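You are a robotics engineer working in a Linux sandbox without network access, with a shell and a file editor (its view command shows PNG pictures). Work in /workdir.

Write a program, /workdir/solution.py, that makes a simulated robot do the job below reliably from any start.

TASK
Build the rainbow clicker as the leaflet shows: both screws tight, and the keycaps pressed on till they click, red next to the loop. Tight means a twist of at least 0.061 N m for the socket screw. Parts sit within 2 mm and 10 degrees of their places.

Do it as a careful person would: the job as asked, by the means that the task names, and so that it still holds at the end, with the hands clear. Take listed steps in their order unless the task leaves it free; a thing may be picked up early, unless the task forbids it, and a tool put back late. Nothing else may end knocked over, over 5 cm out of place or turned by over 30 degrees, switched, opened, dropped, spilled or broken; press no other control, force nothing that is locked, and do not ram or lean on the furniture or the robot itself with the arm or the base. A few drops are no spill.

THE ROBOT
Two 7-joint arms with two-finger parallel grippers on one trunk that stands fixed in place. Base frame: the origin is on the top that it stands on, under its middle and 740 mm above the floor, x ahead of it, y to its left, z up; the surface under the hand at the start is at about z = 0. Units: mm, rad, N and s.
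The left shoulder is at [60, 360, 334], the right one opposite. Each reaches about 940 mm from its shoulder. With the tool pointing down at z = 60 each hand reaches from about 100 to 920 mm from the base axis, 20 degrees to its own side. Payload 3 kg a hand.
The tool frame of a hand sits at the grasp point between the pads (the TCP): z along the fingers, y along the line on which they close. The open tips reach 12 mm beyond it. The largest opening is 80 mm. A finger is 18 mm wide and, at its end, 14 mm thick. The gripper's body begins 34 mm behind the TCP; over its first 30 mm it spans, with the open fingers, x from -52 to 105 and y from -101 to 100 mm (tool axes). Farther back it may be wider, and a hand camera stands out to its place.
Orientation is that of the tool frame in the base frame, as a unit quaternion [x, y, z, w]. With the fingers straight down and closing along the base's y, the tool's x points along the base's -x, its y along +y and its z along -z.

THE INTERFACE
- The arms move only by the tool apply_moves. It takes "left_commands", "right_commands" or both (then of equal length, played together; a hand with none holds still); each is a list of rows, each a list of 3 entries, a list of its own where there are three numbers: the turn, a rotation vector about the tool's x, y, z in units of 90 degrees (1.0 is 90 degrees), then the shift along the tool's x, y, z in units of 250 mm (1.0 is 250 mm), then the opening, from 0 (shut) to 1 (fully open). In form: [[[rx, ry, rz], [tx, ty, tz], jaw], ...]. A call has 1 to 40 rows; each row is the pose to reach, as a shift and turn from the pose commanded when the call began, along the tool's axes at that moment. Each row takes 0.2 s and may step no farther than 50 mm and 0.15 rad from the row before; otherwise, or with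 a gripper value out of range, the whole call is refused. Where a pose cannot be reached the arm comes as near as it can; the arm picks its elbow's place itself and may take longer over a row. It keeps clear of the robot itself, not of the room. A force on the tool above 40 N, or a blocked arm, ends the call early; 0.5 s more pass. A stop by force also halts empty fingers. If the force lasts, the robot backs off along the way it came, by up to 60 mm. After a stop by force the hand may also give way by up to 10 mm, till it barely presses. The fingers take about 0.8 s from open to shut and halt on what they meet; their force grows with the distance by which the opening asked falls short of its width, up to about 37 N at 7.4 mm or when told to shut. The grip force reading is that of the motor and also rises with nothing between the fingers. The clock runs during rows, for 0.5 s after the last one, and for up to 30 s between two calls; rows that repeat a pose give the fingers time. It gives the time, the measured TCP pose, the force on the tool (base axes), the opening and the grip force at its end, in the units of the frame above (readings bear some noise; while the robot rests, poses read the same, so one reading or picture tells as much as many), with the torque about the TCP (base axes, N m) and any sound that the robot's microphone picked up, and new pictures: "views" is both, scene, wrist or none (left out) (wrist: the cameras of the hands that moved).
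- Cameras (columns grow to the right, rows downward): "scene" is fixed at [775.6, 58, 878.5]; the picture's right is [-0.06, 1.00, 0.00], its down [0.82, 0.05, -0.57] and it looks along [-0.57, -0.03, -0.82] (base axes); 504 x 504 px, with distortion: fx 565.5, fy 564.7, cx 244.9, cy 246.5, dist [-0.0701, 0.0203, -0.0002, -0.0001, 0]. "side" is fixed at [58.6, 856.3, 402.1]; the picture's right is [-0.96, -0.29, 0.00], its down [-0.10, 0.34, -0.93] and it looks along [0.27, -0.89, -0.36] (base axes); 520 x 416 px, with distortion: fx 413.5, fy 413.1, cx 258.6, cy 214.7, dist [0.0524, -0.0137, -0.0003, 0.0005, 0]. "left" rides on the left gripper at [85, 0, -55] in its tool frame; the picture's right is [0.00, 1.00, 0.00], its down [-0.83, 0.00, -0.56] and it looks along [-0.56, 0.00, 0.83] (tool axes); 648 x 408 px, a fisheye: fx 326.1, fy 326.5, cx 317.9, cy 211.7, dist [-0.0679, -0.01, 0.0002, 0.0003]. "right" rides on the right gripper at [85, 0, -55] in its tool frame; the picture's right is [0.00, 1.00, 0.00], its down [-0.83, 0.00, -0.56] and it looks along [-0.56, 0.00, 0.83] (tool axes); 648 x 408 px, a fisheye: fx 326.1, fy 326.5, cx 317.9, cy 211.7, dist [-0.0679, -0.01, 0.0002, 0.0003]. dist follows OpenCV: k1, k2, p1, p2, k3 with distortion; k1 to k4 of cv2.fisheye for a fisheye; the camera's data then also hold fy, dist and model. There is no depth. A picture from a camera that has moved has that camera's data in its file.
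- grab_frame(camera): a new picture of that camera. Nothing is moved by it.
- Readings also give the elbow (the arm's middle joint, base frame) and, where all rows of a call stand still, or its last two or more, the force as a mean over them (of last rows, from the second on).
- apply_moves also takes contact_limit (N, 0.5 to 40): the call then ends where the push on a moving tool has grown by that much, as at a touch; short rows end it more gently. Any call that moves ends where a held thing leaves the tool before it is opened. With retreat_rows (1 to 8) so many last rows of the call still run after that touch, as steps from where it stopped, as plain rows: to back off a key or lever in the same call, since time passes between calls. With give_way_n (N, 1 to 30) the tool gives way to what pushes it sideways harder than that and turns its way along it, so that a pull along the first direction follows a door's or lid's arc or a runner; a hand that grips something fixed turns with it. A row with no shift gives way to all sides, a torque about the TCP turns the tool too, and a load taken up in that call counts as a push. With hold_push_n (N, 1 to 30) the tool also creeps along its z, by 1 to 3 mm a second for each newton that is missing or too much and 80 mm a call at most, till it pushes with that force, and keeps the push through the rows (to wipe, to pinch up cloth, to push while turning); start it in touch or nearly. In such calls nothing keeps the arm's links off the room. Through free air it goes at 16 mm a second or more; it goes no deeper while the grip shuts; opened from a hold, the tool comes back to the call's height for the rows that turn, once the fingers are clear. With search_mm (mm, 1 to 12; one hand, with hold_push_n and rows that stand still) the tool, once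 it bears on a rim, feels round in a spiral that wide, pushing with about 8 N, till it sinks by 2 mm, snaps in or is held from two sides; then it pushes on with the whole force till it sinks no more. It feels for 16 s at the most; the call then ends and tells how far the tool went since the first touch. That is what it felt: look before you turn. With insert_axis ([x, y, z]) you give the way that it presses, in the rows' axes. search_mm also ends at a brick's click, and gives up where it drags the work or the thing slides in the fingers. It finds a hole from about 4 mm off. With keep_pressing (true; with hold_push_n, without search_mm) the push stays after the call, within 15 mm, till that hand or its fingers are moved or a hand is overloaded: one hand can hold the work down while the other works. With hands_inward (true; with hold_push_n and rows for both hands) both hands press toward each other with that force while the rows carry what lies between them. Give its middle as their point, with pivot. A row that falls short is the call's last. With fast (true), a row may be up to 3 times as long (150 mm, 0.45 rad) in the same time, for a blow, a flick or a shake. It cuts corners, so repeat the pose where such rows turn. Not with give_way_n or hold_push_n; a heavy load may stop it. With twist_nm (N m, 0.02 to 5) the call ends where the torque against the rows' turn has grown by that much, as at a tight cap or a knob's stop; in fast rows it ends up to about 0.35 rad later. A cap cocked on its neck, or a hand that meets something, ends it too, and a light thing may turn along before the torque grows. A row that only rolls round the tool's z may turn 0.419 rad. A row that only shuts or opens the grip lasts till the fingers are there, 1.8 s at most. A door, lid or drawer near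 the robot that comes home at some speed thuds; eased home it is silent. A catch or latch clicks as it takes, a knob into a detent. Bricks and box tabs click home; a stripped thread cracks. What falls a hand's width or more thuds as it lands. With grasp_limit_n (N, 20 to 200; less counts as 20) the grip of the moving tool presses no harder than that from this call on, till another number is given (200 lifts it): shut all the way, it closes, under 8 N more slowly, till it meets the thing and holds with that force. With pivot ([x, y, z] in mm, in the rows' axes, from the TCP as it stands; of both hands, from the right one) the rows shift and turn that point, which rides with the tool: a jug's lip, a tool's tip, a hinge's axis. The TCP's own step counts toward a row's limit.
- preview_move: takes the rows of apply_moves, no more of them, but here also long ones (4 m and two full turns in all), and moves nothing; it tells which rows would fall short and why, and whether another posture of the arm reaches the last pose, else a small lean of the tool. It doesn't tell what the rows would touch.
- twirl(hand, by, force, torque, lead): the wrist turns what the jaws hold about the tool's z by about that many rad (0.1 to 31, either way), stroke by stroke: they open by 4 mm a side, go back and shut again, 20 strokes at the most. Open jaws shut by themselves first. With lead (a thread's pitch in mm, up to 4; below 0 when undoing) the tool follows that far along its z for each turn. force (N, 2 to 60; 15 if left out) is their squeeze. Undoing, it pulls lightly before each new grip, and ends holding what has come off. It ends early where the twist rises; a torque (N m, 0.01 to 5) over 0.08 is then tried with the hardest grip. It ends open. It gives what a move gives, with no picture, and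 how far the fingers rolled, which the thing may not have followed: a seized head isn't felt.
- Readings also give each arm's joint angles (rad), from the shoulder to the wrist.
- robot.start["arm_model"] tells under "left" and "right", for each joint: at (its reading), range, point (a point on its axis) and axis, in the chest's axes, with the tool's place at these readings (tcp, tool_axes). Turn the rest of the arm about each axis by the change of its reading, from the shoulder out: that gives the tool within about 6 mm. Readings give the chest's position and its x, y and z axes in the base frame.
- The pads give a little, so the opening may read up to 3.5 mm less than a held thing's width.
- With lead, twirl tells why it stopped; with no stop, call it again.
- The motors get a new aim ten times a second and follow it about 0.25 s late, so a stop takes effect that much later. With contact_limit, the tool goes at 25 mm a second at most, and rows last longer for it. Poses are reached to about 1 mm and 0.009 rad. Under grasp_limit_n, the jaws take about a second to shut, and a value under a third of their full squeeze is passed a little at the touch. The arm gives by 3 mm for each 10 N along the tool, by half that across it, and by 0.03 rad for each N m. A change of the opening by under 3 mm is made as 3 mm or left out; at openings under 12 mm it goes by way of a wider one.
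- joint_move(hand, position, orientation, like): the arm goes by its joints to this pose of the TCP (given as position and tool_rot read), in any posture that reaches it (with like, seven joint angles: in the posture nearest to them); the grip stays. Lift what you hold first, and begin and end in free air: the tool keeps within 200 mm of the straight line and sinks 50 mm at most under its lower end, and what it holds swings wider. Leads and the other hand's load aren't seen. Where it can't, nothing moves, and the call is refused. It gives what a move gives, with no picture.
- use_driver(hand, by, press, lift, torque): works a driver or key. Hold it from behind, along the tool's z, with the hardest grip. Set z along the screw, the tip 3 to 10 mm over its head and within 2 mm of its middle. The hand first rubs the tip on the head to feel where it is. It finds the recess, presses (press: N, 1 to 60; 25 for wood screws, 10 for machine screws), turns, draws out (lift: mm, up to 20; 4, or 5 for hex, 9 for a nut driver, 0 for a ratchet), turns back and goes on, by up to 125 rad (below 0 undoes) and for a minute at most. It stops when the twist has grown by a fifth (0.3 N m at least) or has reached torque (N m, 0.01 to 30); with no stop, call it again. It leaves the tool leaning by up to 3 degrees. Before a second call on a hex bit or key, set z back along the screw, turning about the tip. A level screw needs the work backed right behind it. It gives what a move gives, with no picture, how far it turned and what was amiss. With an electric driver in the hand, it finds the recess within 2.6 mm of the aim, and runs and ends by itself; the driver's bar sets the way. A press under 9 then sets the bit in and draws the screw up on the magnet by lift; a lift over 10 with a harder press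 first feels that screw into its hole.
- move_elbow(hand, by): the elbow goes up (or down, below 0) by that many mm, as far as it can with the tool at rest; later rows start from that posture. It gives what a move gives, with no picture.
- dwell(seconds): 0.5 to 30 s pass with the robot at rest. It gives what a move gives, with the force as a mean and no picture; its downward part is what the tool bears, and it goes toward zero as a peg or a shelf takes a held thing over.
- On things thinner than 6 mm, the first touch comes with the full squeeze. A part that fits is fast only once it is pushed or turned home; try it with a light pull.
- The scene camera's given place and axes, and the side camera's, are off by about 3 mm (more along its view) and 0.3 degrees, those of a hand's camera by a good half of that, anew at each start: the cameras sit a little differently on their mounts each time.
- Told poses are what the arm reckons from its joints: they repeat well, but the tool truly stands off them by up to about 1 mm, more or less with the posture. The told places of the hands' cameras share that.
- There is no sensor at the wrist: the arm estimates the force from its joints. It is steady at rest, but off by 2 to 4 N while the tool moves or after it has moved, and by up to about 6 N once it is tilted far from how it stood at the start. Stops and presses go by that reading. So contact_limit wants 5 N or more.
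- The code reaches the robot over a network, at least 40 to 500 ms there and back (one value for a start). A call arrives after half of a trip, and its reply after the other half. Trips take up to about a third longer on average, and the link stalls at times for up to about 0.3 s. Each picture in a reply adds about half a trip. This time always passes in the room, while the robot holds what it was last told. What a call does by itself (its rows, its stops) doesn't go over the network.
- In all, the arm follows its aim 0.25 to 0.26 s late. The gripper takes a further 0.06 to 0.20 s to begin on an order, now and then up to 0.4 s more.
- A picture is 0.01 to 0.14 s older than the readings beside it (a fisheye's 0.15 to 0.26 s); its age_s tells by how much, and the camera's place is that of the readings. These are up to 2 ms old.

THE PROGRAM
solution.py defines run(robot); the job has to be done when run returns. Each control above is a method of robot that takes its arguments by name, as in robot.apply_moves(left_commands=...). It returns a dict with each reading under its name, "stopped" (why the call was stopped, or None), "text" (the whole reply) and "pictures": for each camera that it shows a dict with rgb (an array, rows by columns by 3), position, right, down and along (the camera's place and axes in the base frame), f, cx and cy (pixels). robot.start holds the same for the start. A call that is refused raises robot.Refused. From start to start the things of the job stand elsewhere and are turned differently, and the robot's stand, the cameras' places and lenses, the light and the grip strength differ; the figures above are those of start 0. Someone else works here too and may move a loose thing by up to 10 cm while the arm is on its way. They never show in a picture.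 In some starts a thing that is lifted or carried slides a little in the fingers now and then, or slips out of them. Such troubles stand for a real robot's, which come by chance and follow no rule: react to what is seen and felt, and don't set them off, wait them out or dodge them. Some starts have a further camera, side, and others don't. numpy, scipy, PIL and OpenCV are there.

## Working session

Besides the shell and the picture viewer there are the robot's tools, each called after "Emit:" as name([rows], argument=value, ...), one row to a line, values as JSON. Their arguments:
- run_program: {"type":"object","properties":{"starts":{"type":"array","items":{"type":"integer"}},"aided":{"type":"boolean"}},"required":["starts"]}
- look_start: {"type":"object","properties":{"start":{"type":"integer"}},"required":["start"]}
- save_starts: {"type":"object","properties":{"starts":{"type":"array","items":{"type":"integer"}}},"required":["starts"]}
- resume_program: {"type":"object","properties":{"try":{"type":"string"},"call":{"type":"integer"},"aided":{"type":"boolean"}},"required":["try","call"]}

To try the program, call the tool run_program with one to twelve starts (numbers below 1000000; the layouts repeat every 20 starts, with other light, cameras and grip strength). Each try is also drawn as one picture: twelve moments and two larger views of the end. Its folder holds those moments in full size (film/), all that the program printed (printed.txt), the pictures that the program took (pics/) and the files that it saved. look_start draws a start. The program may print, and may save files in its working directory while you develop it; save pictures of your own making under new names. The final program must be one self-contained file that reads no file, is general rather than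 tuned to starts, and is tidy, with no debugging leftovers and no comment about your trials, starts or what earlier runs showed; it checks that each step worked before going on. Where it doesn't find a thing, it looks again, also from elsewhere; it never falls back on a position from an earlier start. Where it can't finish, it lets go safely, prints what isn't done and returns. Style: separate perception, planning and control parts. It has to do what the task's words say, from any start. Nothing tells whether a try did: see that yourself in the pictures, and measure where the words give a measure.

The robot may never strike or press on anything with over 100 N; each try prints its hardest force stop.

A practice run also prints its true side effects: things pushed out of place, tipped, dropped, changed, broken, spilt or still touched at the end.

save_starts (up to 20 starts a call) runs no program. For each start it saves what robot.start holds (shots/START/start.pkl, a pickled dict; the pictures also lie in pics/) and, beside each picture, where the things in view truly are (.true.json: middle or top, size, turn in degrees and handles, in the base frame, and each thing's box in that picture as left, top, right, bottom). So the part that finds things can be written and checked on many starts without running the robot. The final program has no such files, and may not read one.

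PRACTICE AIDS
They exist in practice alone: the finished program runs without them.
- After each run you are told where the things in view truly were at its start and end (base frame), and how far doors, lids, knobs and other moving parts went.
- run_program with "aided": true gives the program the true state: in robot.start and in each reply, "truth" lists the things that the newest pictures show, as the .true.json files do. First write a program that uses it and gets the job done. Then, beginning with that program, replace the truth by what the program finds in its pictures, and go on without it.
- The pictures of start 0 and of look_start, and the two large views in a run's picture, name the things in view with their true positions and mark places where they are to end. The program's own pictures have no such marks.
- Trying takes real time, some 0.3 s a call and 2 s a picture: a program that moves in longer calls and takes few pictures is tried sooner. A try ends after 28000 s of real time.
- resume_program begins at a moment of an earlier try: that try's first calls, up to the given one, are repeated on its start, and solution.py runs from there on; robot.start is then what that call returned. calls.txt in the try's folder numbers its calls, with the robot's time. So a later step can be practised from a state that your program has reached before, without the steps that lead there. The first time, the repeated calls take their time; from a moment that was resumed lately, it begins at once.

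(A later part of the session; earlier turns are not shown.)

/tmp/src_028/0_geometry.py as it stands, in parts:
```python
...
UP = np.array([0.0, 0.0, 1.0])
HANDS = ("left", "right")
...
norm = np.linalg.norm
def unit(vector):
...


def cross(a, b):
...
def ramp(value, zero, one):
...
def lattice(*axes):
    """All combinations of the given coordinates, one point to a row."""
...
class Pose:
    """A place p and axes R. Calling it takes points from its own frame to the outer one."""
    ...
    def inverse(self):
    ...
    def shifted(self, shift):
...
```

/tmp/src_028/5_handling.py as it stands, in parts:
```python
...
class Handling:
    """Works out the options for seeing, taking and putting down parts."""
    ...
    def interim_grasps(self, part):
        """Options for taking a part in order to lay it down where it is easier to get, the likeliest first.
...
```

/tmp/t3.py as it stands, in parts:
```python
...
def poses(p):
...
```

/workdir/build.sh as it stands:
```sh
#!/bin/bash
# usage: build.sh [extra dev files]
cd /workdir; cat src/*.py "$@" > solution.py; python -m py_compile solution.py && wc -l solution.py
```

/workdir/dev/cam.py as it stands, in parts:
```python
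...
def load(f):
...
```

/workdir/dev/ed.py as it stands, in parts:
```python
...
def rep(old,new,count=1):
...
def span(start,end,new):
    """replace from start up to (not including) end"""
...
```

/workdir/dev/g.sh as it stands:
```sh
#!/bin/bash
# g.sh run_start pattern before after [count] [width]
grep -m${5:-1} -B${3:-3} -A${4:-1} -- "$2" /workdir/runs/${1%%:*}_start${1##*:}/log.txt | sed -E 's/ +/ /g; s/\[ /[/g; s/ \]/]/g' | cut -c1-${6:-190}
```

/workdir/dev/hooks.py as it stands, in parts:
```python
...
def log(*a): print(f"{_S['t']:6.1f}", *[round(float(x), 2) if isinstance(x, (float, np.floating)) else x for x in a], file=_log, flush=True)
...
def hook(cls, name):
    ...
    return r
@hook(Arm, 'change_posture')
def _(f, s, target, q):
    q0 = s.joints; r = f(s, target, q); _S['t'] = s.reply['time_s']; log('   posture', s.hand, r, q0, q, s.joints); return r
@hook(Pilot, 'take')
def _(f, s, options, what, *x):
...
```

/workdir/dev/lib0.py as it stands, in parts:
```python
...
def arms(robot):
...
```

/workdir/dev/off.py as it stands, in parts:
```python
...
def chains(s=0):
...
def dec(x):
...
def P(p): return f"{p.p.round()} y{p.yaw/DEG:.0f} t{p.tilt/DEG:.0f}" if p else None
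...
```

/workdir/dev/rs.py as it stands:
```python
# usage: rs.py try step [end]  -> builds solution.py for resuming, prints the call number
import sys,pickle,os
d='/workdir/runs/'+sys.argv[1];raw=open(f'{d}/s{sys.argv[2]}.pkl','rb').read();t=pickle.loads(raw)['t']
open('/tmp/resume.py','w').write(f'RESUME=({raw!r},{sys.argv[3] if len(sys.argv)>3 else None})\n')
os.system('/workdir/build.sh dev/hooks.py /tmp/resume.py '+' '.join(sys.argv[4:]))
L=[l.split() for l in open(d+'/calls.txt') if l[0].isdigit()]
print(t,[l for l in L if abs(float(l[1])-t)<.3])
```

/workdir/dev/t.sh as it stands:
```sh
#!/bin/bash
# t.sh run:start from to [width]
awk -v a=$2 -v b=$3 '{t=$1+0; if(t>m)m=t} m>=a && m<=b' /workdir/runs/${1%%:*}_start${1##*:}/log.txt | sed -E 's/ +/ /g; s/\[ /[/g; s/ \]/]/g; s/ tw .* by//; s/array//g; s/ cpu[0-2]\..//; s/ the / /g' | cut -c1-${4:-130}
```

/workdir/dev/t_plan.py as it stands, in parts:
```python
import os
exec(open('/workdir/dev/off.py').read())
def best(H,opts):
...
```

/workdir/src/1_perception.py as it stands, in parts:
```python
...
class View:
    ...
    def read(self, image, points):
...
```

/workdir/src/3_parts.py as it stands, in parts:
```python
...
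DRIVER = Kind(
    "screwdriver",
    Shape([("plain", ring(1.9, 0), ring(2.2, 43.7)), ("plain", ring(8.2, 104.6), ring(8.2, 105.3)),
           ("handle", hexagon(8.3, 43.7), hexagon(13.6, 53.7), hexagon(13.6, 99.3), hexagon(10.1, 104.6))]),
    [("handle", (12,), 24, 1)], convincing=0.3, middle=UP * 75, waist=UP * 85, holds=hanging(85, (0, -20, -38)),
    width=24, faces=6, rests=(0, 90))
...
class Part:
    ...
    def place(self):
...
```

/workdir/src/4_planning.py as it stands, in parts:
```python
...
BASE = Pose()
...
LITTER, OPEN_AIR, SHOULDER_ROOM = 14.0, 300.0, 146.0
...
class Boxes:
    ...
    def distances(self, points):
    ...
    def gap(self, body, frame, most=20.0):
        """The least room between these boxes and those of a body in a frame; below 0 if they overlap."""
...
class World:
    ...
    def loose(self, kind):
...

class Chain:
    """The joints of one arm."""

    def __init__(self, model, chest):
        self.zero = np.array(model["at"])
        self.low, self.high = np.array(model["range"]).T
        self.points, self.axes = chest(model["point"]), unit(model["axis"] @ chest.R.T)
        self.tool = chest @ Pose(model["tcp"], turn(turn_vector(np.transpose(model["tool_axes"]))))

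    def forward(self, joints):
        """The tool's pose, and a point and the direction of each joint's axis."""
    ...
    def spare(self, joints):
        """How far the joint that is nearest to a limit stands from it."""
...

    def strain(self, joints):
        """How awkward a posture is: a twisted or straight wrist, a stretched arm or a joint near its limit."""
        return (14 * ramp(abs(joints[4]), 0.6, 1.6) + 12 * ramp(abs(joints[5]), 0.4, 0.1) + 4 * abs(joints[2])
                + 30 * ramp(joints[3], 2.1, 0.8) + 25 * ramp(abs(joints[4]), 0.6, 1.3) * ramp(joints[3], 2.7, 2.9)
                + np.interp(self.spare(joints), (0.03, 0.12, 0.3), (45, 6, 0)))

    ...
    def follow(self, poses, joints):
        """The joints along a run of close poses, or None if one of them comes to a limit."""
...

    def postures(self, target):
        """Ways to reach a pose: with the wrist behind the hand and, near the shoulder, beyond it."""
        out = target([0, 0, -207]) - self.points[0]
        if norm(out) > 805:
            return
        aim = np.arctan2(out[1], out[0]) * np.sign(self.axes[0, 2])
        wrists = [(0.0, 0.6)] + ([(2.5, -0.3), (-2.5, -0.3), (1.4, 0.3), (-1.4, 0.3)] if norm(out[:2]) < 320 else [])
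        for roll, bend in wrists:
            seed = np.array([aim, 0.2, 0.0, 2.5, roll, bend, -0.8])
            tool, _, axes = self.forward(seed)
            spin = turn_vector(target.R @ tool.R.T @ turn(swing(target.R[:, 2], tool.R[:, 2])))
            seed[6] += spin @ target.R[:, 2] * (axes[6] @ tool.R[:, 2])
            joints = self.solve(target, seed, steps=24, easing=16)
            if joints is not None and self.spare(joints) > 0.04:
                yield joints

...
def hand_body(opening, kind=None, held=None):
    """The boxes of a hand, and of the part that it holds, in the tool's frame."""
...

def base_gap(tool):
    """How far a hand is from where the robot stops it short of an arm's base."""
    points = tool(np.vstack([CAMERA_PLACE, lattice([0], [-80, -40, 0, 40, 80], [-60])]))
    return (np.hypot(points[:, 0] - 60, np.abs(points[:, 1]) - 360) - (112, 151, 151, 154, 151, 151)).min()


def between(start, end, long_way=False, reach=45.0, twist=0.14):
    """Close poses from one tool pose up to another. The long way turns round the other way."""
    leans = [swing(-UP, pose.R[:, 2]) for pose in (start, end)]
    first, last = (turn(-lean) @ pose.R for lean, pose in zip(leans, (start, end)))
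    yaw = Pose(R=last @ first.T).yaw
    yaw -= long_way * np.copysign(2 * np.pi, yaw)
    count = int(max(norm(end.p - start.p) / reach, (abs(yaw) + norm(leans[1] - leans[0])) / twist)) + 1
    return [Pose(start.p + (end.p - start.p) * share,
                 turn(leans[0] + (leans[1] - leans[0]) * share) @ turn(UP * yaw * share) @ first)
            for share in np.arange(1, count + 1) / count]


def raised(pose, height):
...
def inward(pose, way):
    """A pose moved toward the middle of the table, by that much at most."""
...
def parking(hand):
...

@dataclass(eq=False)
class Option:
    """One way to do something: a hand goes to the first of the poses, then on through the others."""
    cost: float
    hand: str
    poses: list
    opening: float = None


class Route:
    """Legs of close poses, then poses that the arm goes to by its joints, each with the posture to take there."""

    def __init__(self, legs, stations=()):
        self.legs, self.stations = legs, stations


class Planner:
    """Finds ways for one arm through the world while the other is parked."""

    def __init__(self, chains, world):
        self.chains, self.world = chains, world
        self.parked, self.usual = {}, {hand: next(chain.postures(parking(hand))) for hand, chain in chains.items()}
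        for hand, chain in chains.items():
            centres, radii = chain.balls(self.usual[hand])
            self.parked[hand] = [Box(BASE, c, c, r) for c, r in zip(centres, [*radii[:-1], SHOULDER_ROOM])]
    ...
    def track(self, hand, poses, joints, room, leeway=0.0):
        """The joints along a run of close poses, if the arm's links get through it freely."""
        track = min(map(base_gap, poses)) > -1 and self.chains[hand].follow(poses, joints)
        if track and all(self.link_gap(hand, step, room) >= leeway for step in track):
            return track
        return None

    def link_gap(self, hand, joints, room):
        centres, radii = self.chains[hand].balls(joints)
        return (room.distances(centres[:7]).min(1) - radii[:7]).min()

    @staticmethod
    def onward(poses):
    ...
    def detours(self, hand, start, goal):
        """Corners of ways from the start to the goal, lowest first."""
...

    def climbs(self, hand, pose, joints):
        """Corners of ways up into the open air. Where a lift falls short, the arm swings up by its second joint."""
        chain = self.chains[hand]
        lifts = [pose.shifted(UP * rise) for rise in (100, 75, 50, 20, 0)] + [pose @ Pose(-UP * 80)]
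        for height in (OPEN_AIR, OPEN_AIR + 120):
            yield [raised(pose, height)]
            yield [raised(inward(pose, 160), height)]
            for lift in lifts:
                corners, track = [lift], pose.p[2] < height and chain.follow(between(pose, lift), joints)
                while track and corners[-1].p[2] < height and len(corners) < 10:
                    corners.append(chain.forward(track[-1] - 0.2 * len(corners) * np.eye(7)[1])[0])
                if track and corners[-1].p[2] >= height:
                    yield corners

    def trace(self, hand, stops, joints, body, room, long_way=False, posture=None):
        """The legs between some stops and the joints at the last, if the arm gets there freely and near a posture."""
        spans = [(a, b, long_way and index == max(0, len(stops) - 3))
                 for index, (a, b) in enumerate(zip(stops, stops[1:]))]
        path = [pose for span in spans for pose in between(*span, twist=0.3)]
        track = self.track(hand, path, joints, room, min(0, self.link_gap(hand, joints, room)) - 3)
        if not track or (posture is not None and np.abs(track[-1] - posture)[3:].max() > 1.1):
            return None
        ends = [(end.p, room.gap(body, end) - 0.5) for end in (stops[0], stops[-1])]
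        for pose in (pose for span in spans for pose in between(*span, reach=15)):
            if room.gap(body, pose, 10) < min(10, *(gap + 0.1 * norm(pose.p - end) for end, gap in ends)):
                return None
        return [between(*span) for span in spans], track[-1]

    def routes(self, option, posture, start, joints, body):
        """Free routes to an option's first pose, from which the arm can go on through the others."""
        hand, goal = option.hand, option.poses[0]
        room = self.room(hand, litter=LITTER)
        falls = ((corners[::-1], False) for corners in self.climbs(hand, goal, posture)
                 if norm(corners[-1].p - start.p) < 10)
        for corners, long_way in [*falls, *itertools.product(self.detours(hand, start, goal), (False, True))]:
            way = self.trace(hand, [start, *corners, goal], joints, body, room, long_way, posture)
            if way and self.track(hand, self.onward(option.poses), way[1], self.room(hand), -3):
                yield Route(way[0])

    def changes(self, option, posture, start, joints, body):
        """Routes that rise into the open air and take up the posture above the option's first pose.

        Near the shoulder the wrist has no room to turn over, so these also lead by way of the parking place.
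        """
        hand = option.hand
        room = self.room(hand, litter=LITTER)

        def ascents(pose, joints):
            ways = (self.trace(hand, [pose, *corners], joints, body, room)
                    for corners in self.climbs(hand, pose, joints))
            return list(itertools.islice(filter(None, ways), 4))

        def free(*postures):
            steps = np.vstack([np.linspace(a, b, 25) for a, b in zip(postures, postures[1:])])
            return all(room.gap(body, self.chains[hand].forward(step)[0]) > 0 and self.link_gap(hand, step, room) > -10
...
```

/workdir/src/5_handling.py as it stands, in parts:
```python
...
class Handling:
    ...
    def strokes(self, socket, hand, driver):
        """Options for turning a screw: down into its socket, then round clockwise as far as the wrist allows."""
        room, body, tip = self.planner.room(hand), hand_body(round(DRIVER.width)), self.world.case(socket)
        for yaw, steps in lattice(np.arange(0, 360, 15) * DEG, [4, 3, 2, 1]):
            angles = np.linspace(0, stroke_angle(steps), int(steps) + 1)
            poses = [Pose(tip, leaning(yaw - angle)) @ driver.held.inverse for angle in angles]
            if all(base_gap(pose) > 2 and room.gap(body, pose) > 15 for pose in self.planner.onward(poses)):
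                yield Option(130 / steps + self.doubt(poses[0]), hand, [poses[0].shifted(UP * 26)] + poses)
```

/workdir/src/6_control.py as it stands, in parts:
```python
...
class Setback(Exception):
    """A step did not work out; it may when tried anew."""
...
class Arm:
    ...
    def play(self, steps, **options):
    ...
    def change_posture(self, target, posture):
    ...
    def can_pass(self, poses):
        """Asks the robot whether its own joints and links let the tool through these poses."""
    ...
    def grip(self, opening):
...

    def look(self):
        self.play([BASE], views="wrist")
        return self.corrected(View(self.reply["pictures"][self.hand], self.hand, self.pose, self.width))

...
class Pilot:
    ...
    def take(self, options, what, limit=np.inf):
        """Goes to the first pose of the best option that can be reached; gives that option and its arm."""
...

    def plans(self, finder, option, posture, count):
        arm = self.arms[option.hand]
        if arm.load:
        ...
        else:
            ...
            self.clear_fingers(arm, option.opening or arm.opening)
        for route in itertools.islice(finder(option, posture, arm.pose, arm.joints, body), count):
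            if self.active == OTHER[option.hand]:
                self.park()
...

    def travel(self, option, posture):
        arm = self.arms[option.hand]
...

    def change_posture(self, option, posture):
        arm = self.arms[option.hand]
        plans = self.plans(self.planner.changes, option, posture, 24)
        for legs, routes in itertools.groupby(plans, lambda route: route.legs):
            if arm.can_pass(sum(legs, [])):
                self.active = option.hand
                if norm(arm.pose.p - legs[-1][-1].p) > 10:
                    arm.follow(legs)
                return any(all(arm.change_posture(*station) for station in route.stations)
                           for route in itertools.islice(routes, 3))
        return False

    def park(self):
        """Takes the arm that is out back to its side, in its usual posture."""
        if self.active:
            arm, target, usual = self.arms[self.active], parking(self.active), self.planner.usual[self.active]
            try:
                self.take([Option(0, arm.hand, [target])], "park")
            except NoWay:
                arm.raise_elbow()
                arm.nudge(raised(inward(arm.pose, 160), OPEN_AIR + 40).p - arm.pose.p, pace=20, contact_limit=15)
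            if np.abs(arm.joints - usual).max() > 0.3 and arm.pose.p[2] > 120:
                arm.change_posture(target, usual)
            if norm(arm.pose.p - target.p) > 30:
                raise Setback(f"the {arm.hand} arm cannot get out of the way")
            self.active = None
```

```bash
cd /workdir && cp -r src /tmp/src_030b && cat > /tmp/e.py <<'EOF'
import sys; sys.path.insert(0,'dev')
from ed import *
span('def base_gap(tool):','def between(','''def base_gap(tool):
    """How far a hand is from where the robot stops it short of an arm's base."""
    x, y, z = tool(HAND_POINTS).T
    foot = norm([x - 72, np.abs(y + 2) - 360, np.maximum(z - 129, 0)], axis=0)
    return (np.minimum(foot, np.hypot(x - 60, np.abs(y) - 360) + 20) - (124, 139, 144, 139, 124, 124)).min()


''')
rep('''class Chain:
''','''# The middles of the camera, the palm and the fingers, by which the robot keeps a hand clear of itself.
HAND_POINTS = np.array([(77, 0, -76), (0, -58, -76), (0, 0, -76), (0, 58, -76), (0, -41, -23), (0, 41, -23)])


class Chain:
''')
rep('''        """How awkward a posture is: a twisted or straight wrist, a stretched arm or a joint near its limit."""
        return (14 * ramp(abs(joints[4]), 0.6, 1.6) + 12 * ramp(abs(joints[5]), 0.4, 0.1) + 4 * abs(joints[2])
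                + 30 * ramp(joints[3], 2.1, 0.8) + 25 * ramp(abs(joints[4]), 0.6, 1.3) * ramp(joints[3], 2.7, 2.9)
''','''        """How awkward a posture is: a twisted or straight wrist, a stretched or folded arm, a joint near its limit."""
        return (25 * ramp(abs(joints[4]), 0.6, 1.6) + 12 * ramp(abs(joints[5]), 0.4, 0.1) + 4 * abs(joints[2])
                + 30 * ramp(joints[3], 2.1, 0.8) + 40 * ramp(self.fold_gap(joints), 30, 0)
''')
rep('''    def strain(self, joints):''','''    def fold_gap(self, joints):
        """How far the wrist and the hand are from where the robot stops them short of their own shoulder."""
        tool, points, axes = self.forward(joints)
        wrist = [tool(-240 * UP), points[4] + 57 * axes[5], points[4] - 57 * axes[5]]
        offsets = np.vstack([*wrist, tool(HAND_POINTS[:4])]) - points[1]
        return norm(offsets - np.outer(np.clip(offsets @ axes[1], -83, 83), axes[1]), axis=1).min() - 120

    def strain(self, joints):''')
rep('''    def postures(self, target):''','''    def unfolded(self, joints, height):
        """A posture with the hand up at a height, to which the shoulder and the elbow alone lead; or None."""
        for _ in range(16):
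            tool, points, axes = self.forward(joints)
            if tool.p[2] > height - 10:
                return joints
            lift = unit(cross(axes, tool.p - points)[:, 2] * [0, 1, 0.5, 0.3, 0, 0, 0])
            joints = np.clip(joints + 0.12 * lift - 0.02 * np.eye(7)[3], self.low + 0.05, self.high - 0.05)
        return None

    def postures(self, target):''')
span('class Route:','class Planner:','''@dataclass(eq=False)
class Route:
    """Legs of close poses, then postures that the arm goes to by its joints."""
    legs: list
    postures: tuple = ()


''')
rep('''        track = min(map(base_gap, poses)) > -1 and self.chains[hand].follow(poses, joints)
''','''        track = min(map(base_gap, poses)) > min(0, base_gap(poses[0])) - 1 and self.chains[hand].follow(poses, joints)
''')
rep('''        return (room.distances(centres[:7]).min(1) - radii[:7]).min()
''','''        return min(self.chains[hand].fold_gap(joints), *(room.distances(centres[:7]).min(1) - radii[:7]))

    @staticmethod
    def clears(poses, body, room):
        """Whether a hand keeps its distance along some poses. Near the ends, as much as it has there will do."""
        ends = [(end.p, room.gap(body, end) - 0.5) for end in (poses[0], poses[-1])]
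        return all(room.gap(body, pose, 10) >= min(10, *(gap + 0.1 * norm(pose.p - end) for end, gap in ends))
                   for pose in poses)
''')
span('    def climbs(self, hand, pose, joints):',None,'''    def trace(self, hand, stops, joints, body, room, long_way=False, posture=None):
        """The legs between some stops and the joints at the last, if the arm gets there freely and near a posture."""
        spans = [(a, b, long_way and index == max(0, len(stops) - 3))
                 for index, (a, b) in enumerate(zip(stops, stops[1:]))]
        path = stops[:1] + [pose for span in spans for pose in between(*span, twist=0.3)]
        track = self.track(hand, path, joints, room, min(0, self.link_gap(hand, joints, room)) - 3)
        if not track or (posture is not None and np.abs(track[-1] - posture)[3:].max() > 1.1):
            return None
        if not self.clears(stops[:1] + [pose for span in spans for pose in between(*span, reach=15)], body, room):
            return None
        return [between(*span) for span in spans], track[-1]

    def passable(self, hand, postures, body, room):
        """Whether an arm gets freely from each of some postures to the next by its joints."""
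        steps = np.vstack([np.linspace(a, b, int(np.abs(b - a)[:6].max() / 0.06) + 8)
                           for a, b in zip(postures, postures[1:])])
        leeway = min(0, self.link_gap(hand, steps[0], room)) - 3
        return (all(self.link_gap(hand, step, room) > leeway for step in steps[::2])
                and self.clears([self.chains[hand].forward(step)[0] for step in steps], body, room))

    def routes(self, option, posture, start, joints, body):
        """Free routes to an option's first pose, from which the arm can go on through the others."""
        hand, goal = option.hand, option.poses[0]
        room = self.room(hand, litter=LITTER)
        for corners, long_way in itertools.product(self.detours(hand, start, goal), (False, True)):
            way = self.trace(hand, [start, *corners, goal], joints, body, room, long_way, posture)
            if way and self.track(hand, self.onward(option.poses), way[1], self.room(hand), -3):
                yield Route(way[0])

    def ascents(self, hand, pose, joints, body, room):
        """Routes up into the open air. Where a straight lift falls short, the arm unfolds for the rest."""
        tops = [raised(inward(pose, way), OPEN_AIR) for way in (0, 160)]
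        lifts = [pose.shifted(UP * rise) for rise in (100, 60, 25)] + [pose @ Pose(-UP * 80), pose]
        for corner in tops + lifts:
            legs, lifted = self.trace(hand, [pose, corner], joints, body, room) or (None, None)
            for height in (OPEN_AIR, OPEN_AIR + 120) if legs else ():
                high = self.chains[hand].unfolded(lifted, height)
                if high is not None and self.passable(hand, [lifted, high], body, room):
                    yield Route(legs, (lifted, high))

    def changes(self, option, posture, start, joints, body):
        """Routes that rise into the open air and come down in the posture for the option's first pose.

        Near the shoulder the wrist has no room to turn over, so these also lead by way of the parking place.
        """
        hand = option.hand
        room = self.room(hand, litter=LITTER)
        falls = list(itertools.islice(self.ascents(hand, option.poses[0], posture, body, room), 4))
        for rise in self.ascents(hand, start, joints, body, room) if falls else ():
            ways = ((rise.postures[1], *detour, *fall.postures[::-1])
                    for detour in ([], [self.usual[hand]]) for fall in falls)
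            way = next((way for way in ways if self.passable(hand, way[:-1], body, room)), None)
            if way:
                yield Route(rise.legs, way)
''')
span('    def change_posture(self, option, posture):',None,'''    def change_posture(self, option, posture):
        arm = self.arms[option.hand]
        for route in self.plans(self.planner.changes, option, posture, None):
            lifts = norm(arm.pose.p - route.legs[-1][-1].p) > 10
            if not lifts or arm.can_pass(sum(route.legs, [])):
                self.active = option.hand
                if lifts:
                    arm.follow(route.legs)
                if arm.load is None:
                    arm.set_opening(option.opening or arm.opening)
                return all(self.assume(arm, station) for station in route.postures)
        return False

    def assume(self, arm, posture):
        """Takes an arm to a posture in short moves of its joints, which keep to the straight way there."""
        change = np.abs(posture - arm.joints)
        steps = np.linspace(arm.joints, posture, int(change[:6].max() / 0.7) + 2)[1:] if change.max() > 0.08 else []
        return all(arm.change_posture(self.planner.chains[arm.hand].forward(step)[0], step) for step in steps)

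    def park(self):
        """Takes the arm that is out back to its side, in its usual posture."""
        if self.active:
            arm = self.take([Option(0, self.active, [parking(self.active)])], f"park the {self.active} arm")[1]
            if np.abs(arm.joints - self.planner.usual[arm.hand]).max() > 0.3:
                arm.change_posture(parking(arm.hand), self.planner.usual[arm.hand])
            self.active = None


''')
rep('''    def look(self):
        self.play([BASE], views''','''    def set_opening(self, opening):
        if abs(opening - self.opening) > 3:
            self.grip(opening)

    def look(self):
        self.play([BASE], views''')
rep('''        room, body, tip = self.planner.room(hand), hand_body(round(DRIVER.width)), self.world.case(socket)
''','''        room, body = self.planner.room(hand, self.world.loose(DRIVER)), hand_body(round(DRIVER.width))
        tip = self.world.case(socket)
''')
EOF
python /tmp/e.py && tail -c 200 src/4_planning.py | cat -A | tail -4; printf '\n\n' >> src/4_planning.py; ./build.sh && (time python dev/t_plan.py 12 13 6 & python dev/t_plan.py 18 2 10; wait)
```

```text
[self.usual[hand]]) for fall in falls)$
            way = next((way for way in ways if self.passable(hand, way[:-1], body, room)), None)$
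            if way:$
                yield Route(rise.legs, way)$
2435 solution.py
12 r t20 c0 n1 c134 1s | r t0 c0 n4 c33 3s | 
    switch[150. 413.]t0 c201 l t57 [ 2. -0. 14.] 0s
18 l t0 c21 n4 c33 2s | l t20 c13 n2 c75 3s | 
    keycap[ 153. -288.]t34 c206 l t30 [ 1. -0. 11.] 2s
13 r t0 c45 n4 c57 4s | l t38 c23 n2 c72 3s |
2 r t0 c8 n4 c36 3s | l t0 c30 n4 c36 7s |
6 l t0 c32 n4 c56 5s | l t0 c9 n4 c33 5s |
10 r t0 c2 n4 c33 5s | l t0 c6 n4 c33 2s | 
    switch[149. 259.]t123 c304 l t48 [-9.  0. 11.] 7s 
    switch[169. 309.]t0 c239 r t29 [  1. -14.  10.] 1s
real	0m34.286s
user	0m34.027s
sys	0m0.066s
```

```bash
cd /workdir && cat > /tmp/e.py <<'EOF'
import sys; sys.path.insert(0,'dev')
from ed import *
rep('''    def set_opening(self, opening):
        if abs(opening - self.opening) > 3:
            self.grip(opening)

''','')
span('    def travel(self, option, posture):','    def assume(','''    def set_out(self, arm, option, route):
        self.active = option.hand
        if arm.load is None:
            arm.opening = option.opening or arm.opening
        arm.follow(route.legs)
        return all(self.assume(arm, posture) for posture in route.postures)

    def travel(self, option, posture):
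        arm = self.arms[option.hand]
        for route in itertools.islice(self.plans(self.planner.routes, option, posture), 3):
            if arm.can_pass(sum(route.legs, []) + self.planner.onward(option.poses)):
                return self.set_out(arm, option, route)
        return False

    def change_posture(self, option, posture):
        arm = self.arms[option.hand]
        for route in self.plans(self.planner.changes, option, posture):
            if norm(arm.pose.p - route.legs[-1][-1].p) < 10 or arm.can_pass(sum(route.legs, [])):
                return self.set_out(arm, option, route)
        return False

''')
rep('def plans(self, finder, option, posture, count):','def plans(self, finder, option, posture):')
rep('for route in itertools.islice(finder(option, posture, arm.pose, arm.joints, body), count):','for route in finder(option, posture, arm.pose, arm.joints, body):')
span('''        if self.active:
            arm = self.take([Option(0, self.active''',None,'''        if self.active:
            arm, target, usual = self.arms[self.active], parking(self.active), self.planner.usual[self.active]
            try:
                self.take([Option(0, arm.hand, [target])], "park")
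            except NoWay:
                raise Setback(f"the {arm.hand} arm cannot get out of the way") from None
            if np.abs(arm.joints - usual).max() > 0.3:
                arm.change_posture(target, usual)
            self.active = None


''')
EOF
python /tmp/e.py; python - <<'EOF'
import re
s=open('/workdir/dev/hooks.py').read()
a=s.index("@hook(Arm, 'change_posture')");b=s.index("@hook(Pilot, 'take')")
s=s[:a]+'''@hook(Pilot, 'assume')
def _(f, s, arm, q):
    q0 = arm.joints; r = f(s, arm, q); _S['t'] = arm.reply['time_s']
    if not r or np.abs(arm.joints - q).max() > 0.2: log('   POSTURE', arm.hand, r, q0, q, arm.joints)
    return r
@hook(Pilot, 'change_posture')
def _(f, s, o, q):
    t = _S['t']; r = f(s, o, q)
    if _S['t'] > t + 1: log('   change', r, f"{_S['t'] - t:.0f}s")
    return r
'''+s[b:]
open('/workdir/dev/hooks.py','w').write(s)
EOF
cat > /tmp/x.py <<'EOF'
@hook(Job, 'steps')
def _(f, s):
    f(s)
    def go():
        s.pilot.active = min(HANDS, key=lambda h: s.arms[h].pose.p[2]); a = s.arms[s.pilot.active]; a.opening = 0 if a.width < 15 else a.width
        print(a.joints, s.chains[a.hand].fold_gap(a.joints)); s.pilot.park(); print('parked', a.joints, a.reply['time_s'])
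    return [('x', go)]
EOF
python dev/rs.py 030_start6 6 7 /tmp/x.py; tail -1 runs/030_start6/calls.txt; tail -1 runs/030_start12/calls.txt; awk '$2>358 && $2<362' runs/030_start6/calls.txt | head -3
```

```text
2592 solution.py
305.4 [['216', '305.4', 's', 'apply_moves']]
481 1038.9 s apply_moves
1713 1769.1 s apply_moves
237 358.1 s apply_moves
238 359.7 s apply_moves
```

Emit:
resume_program(try="030_start6", call=238)

```text
start 6: the program ran to its end; ended at 410 s after 63 calls; force stops 0; side effects: none; picture: runs/036_start6/film.png
truly, at the start (base frame, mm): key switch middle [178.0, 142.0, 16.0], turned 112.0 degrees; key switch middle [73.0, 182.0, 8.0], turned -125.0 degrees; key switch middle [278.0, 334.0, 8.0], turned 46.0 degrees; key switch middle [369.0, -47.0, 16.0], turned 149.0 degrees; key switch middle [381.0, -139.0, 8.0], turned 124.0 degrees; key switch middle [264.0, 263.0, 8.0], turned -68.0 degrees; top plate middle [287.0, -25.0, 19.0], turned -97.0 degrees; keycap middle [240.0, -221.0, 13.0], turned -87.0 degrees; keycap middle [141.0, -257.0, 13.0], turned 52.0 degrees; keycap middle [245.0, -176.0, 13.0], turned -94.0 degrees; keycap middle [89.0, -155.0, 5.0], turned -74.0 degrees; keycap middle [234.0, -266.0, 13.0], turned -80.0 degrees; keycap middle [185.0, -215.0, 13.0], turned -108.0 degrees; socket screw middle [341.0, 152.0, 10.0], turned -76.0 degrees; socket screw middle [356.0, 77.0, 10.0], turned -52.0 degrees; clicker leaflet middle [554.0, 14.0, 131.0], turned -95.0 degrees
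truly, at the end (base frame, mm): key switch middle [206.0, 49.0, 27.0], turned 174.0 degrees; key switch middle [193.0, -54.0, 27.0], turned 83.0 degrees; key switch middle [187.0, 309.0, 6.0], turned 136.0 degrees; key switch middle [200.0, -2.0, 27.0], turned 174.0 degrees; key switch middle [197.0, -28.0, 27.0], turned 173.0 degrees; key switch middle [203.0, 23.0, 27.0], turned -7.0 degrees; top plate middle [287.0, -25.0, 19.0], turned -97.0 degrees; keycap middle [240.0, -221.0, 13.0], turned -87.0 degrees; keycap middle [141.0, -257.0, 13.0], turned 52.0 degrees; keycap middle [245.0, -176.0, 13.0], turned -94.0 degrees; keycap middle [89.0, -155.0, 5.0], turned -74.0 degrees; keycap middle [234.0, -266.0, 13.0], turned -80.0 degrees; keycap middle [185.0, -215.0, 13.0], turned -108.0 degrees; socket screw middle [341.0, 152.0, 10.0], turned -76.0 degrees; socket screw middle [356.0, 77.0, 10.0], turned -52.0 degrees; yellow t-shirt middle [436.0, 397.0, 32.0], its own corners (two of the hem, then the upper outer ends) [[434.0, 332.0, 0.0], [435.0, 380.0, 0.0], [538.0, 420.0, 0.0], [357.0, 352.0, 0.0]], the middle of its top edge [458.0, 474.0, 0.0], 19% lying open
[ 1.45  0.35 -0.85  2.86  2.81  0.06 -1.63] 1.8771186664073696
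[ 1.45  0.35 -0.85  2.86  2.81  0.07 -1.63] 1.9806451535994114
[ 1.45  0.35 -0.85  2.86  2.81  0.07 -1.63] 1.9806451535994114
[ 1.45  0.35 -0.85  2.86  2.81  0.07 -1.63] 1.9806451535994114
[ 1.45  0.35 -0.85  2.86  2.81  0.07 -1.63] 1.9806451535994114
[ 1.45  0.35 -0.85  2.86  2.81  0.07 -1.63] 1.9806451535994114
[ 1.45  0.35 -0.85  2.86  2.81  0.07 -1.63] 1.9806451535994114
[ 1.45  0.35 -0.85  2.86  2.81  0.07 -1.63] 1.9806451535994114
[ 1.45  0.35 -0.85  2.86  2.81  0.07 -1.63] 1.9806451535994114
[ 1.45  0.35 -0.85  2.86  2.81  0.07 -1.63] 1.9806451535994114
[ 1.45  0.35 -0.85  2.86  2.81  0.07 -1.63] 1.9806451535994114
[ 1.45  0.35 -0.85  2.86  2.81  0.07 -1.63] 1.9806451535994114
[ 1.45  0.35 -0.85  2.86  2.81  0.07 -1.63] 1.9806451535994114
[ 1.45  0.35 -0.85  2.86  2.81  0.07 -1.63] 1.9806451535994114
GIVEUP 6
The clicker is built.
GIVEUP 7
```

```bash
cd /workdir && head -8 runs/036_start6/log.txt | cut -c1-220; cat > /tmp/t8.py <<'EOF'
exec(open('/workdir/dev/off.py').read())
for s,n,h,q in ((6,6,'left',[1.45,0.35,-0.85,2.86,2.81,0.06,-1.63]),(12,9,'right',[2.37,0.5,-1.38,2.93,-2.44,0.32,0.43]),(12,6,'left',[-0.79,-0.14,2.07,2.97,0.84,0.15,2.05])):
    d=f'/workdir/runs/030_start{s}';w=dec(pickle.load(open(d+f'/s{n}.pkl','rb'))['world']);pl=Planner(chains(s),w);q=np.array(q)
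    ch=pl.chains[h];st=ch.forward(q)[0];b=hand_body(14);room=pl.room(h,litter=LITTER)
    print(s,P(st),room.gap(b,st),ch.fold_gap(q),pl.link_gap(h,q,room),base_gap(st))
    hi=ch.unfolded(q,300);print(hi)
    if hi is not None: print([(round(pl.link_gap(h,x,room)),round(room.gap(b,ch.forward(x)[0]))) for x in np.linspace(q,hi,10)])
    for r in pl.ascents(h,st,q,b,room):
        print('  ',P(r.legs[-1][-1]),r.postures[1],[(round(pl.link_gap(h,x,room)),round(room.gap(b,ch.forward(x)[0]))) for x in np.linspace(r.postures[1],pl.usual[h],10)])
    o=Option(0,h,[parking(h)]);print(len(list(pl.changes(o,pl.usual[h],st,q,b))))
EOF
python /tmp/t8.py
```

```text
 359.6 STEP 6 go  real 246
 361.2 SETBACK found no way to park v-1
 361.2 SETBACK the left arm cannot get out of the way v-1
 365.1 SETBACK found no way to park v-1
 365.1 SETBACK the left arm cannot get out of the way v-1
 367.4 SETBACK found no way to park v-1
 367.4 SETBACK the left arm cannot get out of the way v-1
 369.8 SETBACK found no way to park v-1
6 [276. 330.  44.] y-149 t165 3.3510673788025827 2.6408753638415448 2.6408753638415448 18.475612355982037
[ 1.45 -0.4  -0.93  2.41  2.81  0.06 -1.63]
[(3, 3), (17, 7), (32, 20), (47, 20), (62, 20), (77, 20), (92, 20), (107, 20), (122, 20), (137, 20)]
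0
12 [ 299. -216.   71.] y-2 t136 3.0035372980584327 10.634565286898521 10.634565286898521 54.87860254662624
[ 2.37  1.01 -1.83  2.57 -2.44  0.32  0.43]
[(11, 3), (17, -22), (25, -2), (33, 13), (43, 20), (53, 20), (64, 20), (76, 20), (82, 20), (74, 20)]
0
12 [213. 107.  65.] y-88 t179 16.60499338037179 7.451168465342093 7.451168465342093 126.45509658876261
[-0.79  0.35  2.09  2.54  0.84  0.15  2.03]
[(7, 17), (21, 20), (36, 20), (51, 20), (65, 20), (80, 20), (95, 20), (110, 20), (125, 20), (138, 20)]
   [213. 107.  65.] y-88 t179 [-0.79  0.35  2.09  2.54  0.84  0.15  2.03] [(138, 20), (141, 20), (143, 20), (123, 20), (87, 20), (83, 20), (115, 20), (155, 20), (157, 20), (159, 20)]
   [213. 107.  65.] y-88 t179 [-0.79  0.55  2.16  2.39  0.84  0.15  2.03] [(160, 20), (160, 20), (160, 20), (130, 20), (85, 20), (76, 20), (107, 20), (159, 20), (159, 20), (159, 20)]
2
```

```bash
cd /workdir && cat > /tmp/e.py <<'EOF'
import sys; sys.path.insert(0,'dev')
from ed import *
span('    def unfolded(self, joints, height):','    def postures(self, target):','')
span('    def ascents(self, hand, pose, joints, body, room):',None,'''    def unfolding(self, hand, joints, body, room, height):
        """Postures from a given one on that gain height and room, up to one with the hand at a height; or None."""
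        chain, postures = self.chains[hand], [joints]

        def gain(posture):
            return (min(chain.forward(posture)[0].p[2], height) + 2 * min(chain.fold_gap(posture), 60)
                    - 20 * norm(posture - postures[-1]))

        while chain.forward(postures[-1])[0].p[2] < height - 30:
            steps = sorted((step for step in postures[-1] + JOINT_STEPS if chain.spare(step) > 0.01), key=gain)[:-60:-1]
            postures.append(next((step for step in steps if self.passable(hand, [postures[-1], step], body, room)), None))
            if postures[-1] is None or len(postures) > 5:
                return None
        return postures

    def ascents(self, hand, pose, joints, body, room):
        """Routes up into the open air. Where a straight lift falls short, the arm unfolds for the rest."""
        tops = [raised(inward(pose, way), OPEN_AIR) for way in (0, 160)]
        lifts = [pose.shifted(UP * rise) for rise in (100, 60, 25)] + [pose @ Pose(-UP * 80), pose]
        for corner in tops + lifts:
            way = self.trace(hand, [pose, corner], joints, body, room)
            for height in (OPEN_AIR, OPEN_AIR + 120) if way else ():
                postures = self.unfolding(hand, way[1], body, room, height)
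                if postures:
                    yield Route(way[0], postures)

    def changes(self, option, posture, start, joints, body):
        """Routes that rise into the open air and come down in the posture for the option's first pose.

        Near the shoulder the wrist has no room to turn over, so these also lead by way of the parking place.
        """
        hand = option.hand
        room = self.room(hand, litter=LITTER)
        falls = list(itertools.islice(self.ascents(hand, option.poses[0], posture, body, room), 4))
        for rise in self.ascents(hand, start, joints, body, room) if falls else ():
            for detour, fall in itertools.product(([], [self.usual[hand]]), falls):
                if self.passable(hand, [rise.postures[-1], *detour, fall.postures[-1]], body, room):
                    yield Route(rise.legs, rise.postures[1:] + detour + fall.postures[::-1])
                    break


''')
rep('''(0, -41, -23), (0, 41, -23)])
''','''(0, -41, -23), (0, 41, -23)])
# Short and long moves of the shoulder and the elbow in all directions.
JOINT_STEPS = np.vstack([size * unit(lattice(*[(-1, 0, 1)] * 4, [0], [0], [0])) for size in (0.12, 0.3, 0.6, 1.0)])
''')
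EOF
python /tmp/e.py; ./build.sh; sed -n 30,50p src/0_geometry.py; sed -i 's/^    hi=ch.unfolded.*/    t0=time.time()/; /^    if hi is not None/d; s/r.postures\[1\]/r.postures[-1]/g; s/P(r.legs\[-1\]\[-1\]),/P(r.legs[-1][-1]),len(r.postures),round(time.time()-t0,1),/' /tmp/t8.py; python /tmp/t8.py
```

```text
2438 solution.py
def unit(vector):
    return vector / (norm(vector, axis=-1, keepdims=True) + 1e-12)


def cross(a, b):
    return a[..., [1, 2, 0]] * b[..., [2, 0, 1]] - a[..., [2, 0, 1]] * b[..., [1, 2, 0]]


def wrap(angle, period=2 * np.pi):
    return (angle + period / 2) % period - period / 2


def ramp(value, zero, one):
    return np.clip((value - zero) / (one - zero), 0, 1)


def lattice(*axes):
    """All combinations of the given coordinates, one point to a row."""
    return np.stack(np.meshgrid(*axes, indexing="ij"), -1).reshape(-1, len(axes)).astype(float)


6 [276. 330.  44.] y-149 t165 3.3510673788025827 2.6408753638415448 2.6408753638415448 18.475612355982037
   [276. 330.  44.] y-149 t165 2 0.1 [ 1.45 -0.23 -0.27  2.28  2.81  0.06 -1.63] [(168, 20), (167, 20), (166, 20), (165, 20), (164, 20), (163, 20), (162, 20), (161, 20), (160, 20), (159, 20)]
   [276. 330.  44.] y-149 t165 3 0.2 [ 1.45 -0.23 -0.27  2.16  2.81  0.06 -1.63] [(177, 20), (175, 20), (173, 20), (171, 20), (169, 20), (167, 20), (165, 20), (163, 20), (161, 20), (159, 20)]
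2
12 [ 299. -216.   71.] y-2 t136 3.0035372980584327 10.634565286898521 10.634565286898521 54.87860254662624
   [ 299. -216.   71.] y-2 t136 2 0.1 [ 2.37 -0.08 -0.8   2.35 -2.44  0.32  0.43] [(13, -10), (78, 20), (154, 20), (161, 20), (161, 20), (160, 20), (160, 20), (159, 20), (159, 20), (159, 20)]
0
12 [213. 107.  65.] y-88 t179 16.60499338037179 7.451168465342093 7.451168465342093 126.45509658876261
   [213. 107.  65.] y-88 t179 2 0.1 [-0.79 -0.14  2.07  1.97  0.84  0.15  2.05] [(129, 20), (182, 20), (186, 20), (182, 20), (178, 20), (174, 20), (170, 20), (166, 20), (162, 20), (159, 20)]
   [213. 107.  65.] y-88 t179 2 0.1 [-0.79 -0.14  2.07  1.97  0.84  0.15  2.05] [(129, 20), (182, 20), (186, 20), (182, 20), (178, 20), (174, 20), (170, 20), (166, 20), (162, 20), (159, 20)]
2
```

```bash
cd /workdir && cat > /tmp/e.py <<'EOF'
import sys; sys.path.insert(0,'dev')
from ed import *
rep('''    def clears(poses, body, room):
        """Whether a hand keeps its distance along some poses. Near the ends, as much as it has there will do."""
        ends = [(end.p, room.gap(body, end) - 0.5) for end in (poses[0], poses[-1])]
''','''    def clears(poses, ends, body, room):
        """Whether a hand keeps its distance along some poses. Near the ends, as much as it has there will do."""
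        ends = [(end.p, room.gap(body, end) - 0.5) for end in ends]
''')
rep('''        if not self.clears(stops[:1] + [pose for span in spans for pose in between(*span, reach=15)], body, room):
            return None
''','''        poses = (pose for span in spans for pose in between(*span, reach=15))
        if not self.clears(poses, (stops[0], stops[-1]), body, room):
            return None
''')
rep('''        return (all(self.link_gap(hand, step, room) > leeway for step in steps[::2])
                and self.clears([self.chains[hand].forward(step)[0] for step in steps], body, room))
''','''        poses = (self.chains[hand].forward(step)[0] for step in steps)
        return (self.clears(poses, [next(poses)], body, room)
                and all(self.link_gap(hand, step, room) > leeway for step in steps[::-2]))
''')
rep('''            return (min(chain.forward(posture)[0].p[2], height) + 2 * min(chain.fold_gap(posture), 60)
                    - 20 * norm(posture - postures[-1]))

        while chain.forward(postures[-1])[0].p[2] < height - 30:''','''            return (min(chain.height(posture), height) + 2 * min(chain.fold_gap(posture), 60)
                    - 20 * norm(posture - postures[-1]))

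        while chain.height(postures[-1]) < height - 30:''')
rep('''    def fold_gap(self, joints):''','''    def height(self, joints):
        """How high the hand is, or the room that the wrist needs below it."""
        tool, points, _ = self.forward(joints)
        return min(tool.p[2], points[4, 2] - 160)

    def fold_gap(self, joints):''')
EOF
python /tmp/e.py; ./build.sh; python /tmp/t8.py | cut -c1-150; dev/g.sh 030:7 "no way to get at the screwdriver" 14 1 1 200
```

```text
2445 solution.py
6 [276. 330.  44.] y-149 t165 3.3510673788025827 2.6408753638415448 2.6408753638415448 18.475612355982037
   [276. 330.  44.] y-149 t165 2 0.1 [ 1.45 -0.23 -0.27  2.28  2.81  0.06 -1.63] [(168, 20), (167, 20), (166, 20), (165, 20), (164, 20), (163, 20), (1
   [276. 330.  44.] y-149 t165 3 0.2 [ 1.45 -0.23 -0.27  2.16  2.81  0.06 -1.63] [(177, 20), (175, 20), (173, 20), (171, 20), (169, 20), (167, 20), (1
2
12 [ 299. -216.   71.] y-2 t136 3.0035372980584327 10.634565286898521 10.634565286898521 54.87860254662624
   [ 299. -216.   71.] y-2 t136 3 0.1 [ 2.72  0.15 -1.8   2.16 -2.44  0.32  0.43] [(178, 20), (176, 20), (158, 20), (172, 20), (170, 20), (167, 20), (
   [ 299. -216.   71.] y-2 t136 3 0.2 [ 2.72  0.15 -2.09  1.88 -2.44  0.32  0.43] [(200, 20), (195, 20), (191, 20), (187, 20), (182, 20), (177, 20), (
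2
12 [213. 107.  65.] y-88 t179 16.60499338037179 7.451168465342093 7.451168465342093 126.45509658876261
   [213. 107.  65.] y-88 t179 2 0.1 [-0.79 -0.14  2.07  1.97  0.84  0.15  2.05] [(129, 20), (182, 20), (186, 20), (182, 20), (178, 20), (174, 20), (17
   [213. 107.  65.] y-88 t179 2 0.1 [-0.79  0.57  2.07  2.26  0.84  0.15  2.05] [(170, 20), (169, 20), (168, 20), (113, 20), (82, 20), (86, 20), (120,
2
1696.0 press 24.73 went 25.0 to 94.06 [0.4 1.6 0.6] 23.5
1698.4 STOP right the force on the tool changed by as much as was asked None [-1. 1.6 1.3] 23.5
1698.4 press 12 went 9.5 to 84.56 [-1. 1.6 1.3] 23.5
1703.2 take see the screwdriver right c1 [383.71 -189.42 130.3] y-120.0 t165.0 [-1.6 0. 2.1 2.7 -0.3 0.7 -0.3] cpu0.1
1706.7 take see the screwdriver right c20 [361.85 -218.48 140.66] y-0.0 t165.0 [-1.5 0.5 1.8 2.7 -0.5 0.8 -2.4] cpu0.1
1711.7 take see the screwdriver right c16 [469.08 -238.11 100.47] y-120.0 t150.0 [-1.6 -0.7 2. 2.3 0.4 1. -0.9] cpu0.1
1712.5 elbow [-1.56 -0.7 2. 2.34 0.39 0.98 -0.94] [-2.14 -0.34 2.55 2.35 -0.15 0.93 -0.54]
1717.1 take see the screwdriver right c41 [517.2 -272.19 105.81] y-60.0 t165.0 [-2.3 -0.3 2.5 2.4 0.7 0.7 -2.5] cpu0.1
1717.9 fit screwdriver [136, 137] [388.16 -241.22 11.52] y132.9 t90.0 s0.28 True TRUE [1.6 -0.9 -0.5] y-125.0 t90
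1720.5 take see the screwdriver right c41 [442.64 -206.21 105.81] y30.0 t165.0 [-2.1 -0.2 2.5 2.5 0.1 0.7 -3.4] cpu0.1
1721.3 fit screwdriver [136, 137, 138] [386.17 -239.74 11.52] y149.4 t90.0 s0.27 True TRUE [3.5 -2.4 -0.5] y-125.0 t90
1727.5 take see the screwdriver right c41 [451.22 -206.21 105.81] y150.0 t165.0 [-2. -0.1 2.4 2.7 -0.6 0.2 1.5] cpu0.1
1728.2 fit screwdriver [136, 137, 138, 139] [392.06 -244.43 11.52] y147.1 t90.0 s0.37 True TRUE [-2.4 2.2 -0.5] y-125.0 t90
1728.2 SETBACK found no way to take the screwdriver v139
1728.2 SETBACK found no way to get at the screwdriver v139
1728.2 SETBACK found no way to get at the screwdriver v139
```

```bash
cd /workdir && dev/t.sh 030:7 1680 1699 150 | tail -8; grep -n "DRIVER = " -B12 -A8 src/3_parts.py | cut -c1-170; cat > /tmp/t7.py <<'EOF'
exec(open('/workdir/dev/off.py').read())
w=dec(pickle.load(open('runs/030_start7/s11.pkl','rb'))['world']);H=Handling(Planner(chains(7),w))
d,=w.loose(DRIVER);print(P(d.pose),d.pose.R[:,2],P(w.holder),w.kit.inverse(d.pose.p),w.kit.inverse(d.pose(100*UP)))
print([(p.kind.name,w.kit.inverse(p.place).round()) for p in w.parts if norm(p.place-d.place)<110])
t=time.time();print([(round(o.cost),o.hand,P(o.poses[1])) for o in itertools.islice(H.interim_grasps(d),4)],time.time()-t)
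EOF
python /tmp/t7.py; python dev/fv.py 030 2 1 7:138 7:139
```

```text
1683.8 press 25.33 went 0.8 to 118.86 [-0.1 1.5 1.7] 23.5
1687.1 press 5.93 went 6.2 to 119.06 [0.1 3.8 0.5] 23.5
1688.6 STOP right force on tool changed by as much as was asked None [0.9 3.9 2.6] 23.5
1688.6 press 24.73 went 0.2 to 118.86 [0.9 3.9 2.6] 23.5
1692.8 press 5.73 went 6.0 to 119.06 [-0.6 3. -0.1] 23.5
1696.0 press 24.73 went 25.0 to 94.06 [0.4 1.6 0.6] 23.5
1698.4 STOP right force on tool changed by as much as was asked None [-1. 1.6 1.3] 23.5
1698.4 press 12 went 9.5 to 84.56 [-1. 1.6 1.3] 23.5
52-    holds=[Pose([4.0, 0, 10.1]) @ hold for hold in hanging(14.4, [50])], width=8.1, faces=0,
53-    rests=(80, 180), leans=((0, 20, 35, 50), (65, 80, 95), (110, 125, 140)))
54-CAPS = [Kind(
55-    f"{colour} keycap",
56-    Shape([(colour, square(21, 0, 2.8), square(21.8, 1, 2.8), square(21.1, 11.5, 2.8), square(19, 13, 2.3))],
57-          [square(20.2, 12.4, 2.5)]),
58-    [(colour, (8,), 22, 1)], convincing=0.45, middle=UP * 6.5, waist=UP * 7,
59-    holds=hanging(15) + hanging(16, (12, -12)), width=21.8, faces=4,
60-    rests=(0, 92), leans=((15, 28), (42, 60))) for colour in CAP_COLOURS]
61-TOP_PLATE = Kind(
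62-    "top plate", PLATE, [("teal", (6, 15), 38, 1)], convincing=0.3, middle=UP * -3, waist=UP * -3, holds=hanging(6.5),
63-    width=38, faces=2, rests=(0,), leans=((0, 10),))
64:DRIVER = Kind(
65-    "screwdriver",
66-    Shape([("plain", ring(1.9, 0), ring(2.2, 43.7)), ("plain", ring(8.2, 104.6), ring(8.2, 105.3)),
67-           ("handle", hexagon(8.3, 43.7), hexagon(13.6, 53.7), hexagon(13.6, 99.3), hexagon(10.1, 104.6))]),
68-    [("handle", (12,), 24, 1)], convincing=0.3, middle=UP * 75, waist=UP * 85, holds=hanging(85, (0, -20, -38)),
69-    width=24, faces=6, rests=(0, 90))
70-# How many small parts of each kind lie about, the easiest to tell first.
71-STOCK = {**dict.fromkeys(CAPS, 1), SWITCH: len(POCKETS), SCREW: len(SCREW_HOLES)}
72-
[ 393. -243.   12.] y149 t90 [ 0.85 -0.52 -0.  ] [ 366. -210.    8.] y-95 t0 [265.46 164.8    3.77] [310.47 254.1    3.77]
[('screwdriver', array([299., 232.,   4.]))]
[] 19.44694995880127
```

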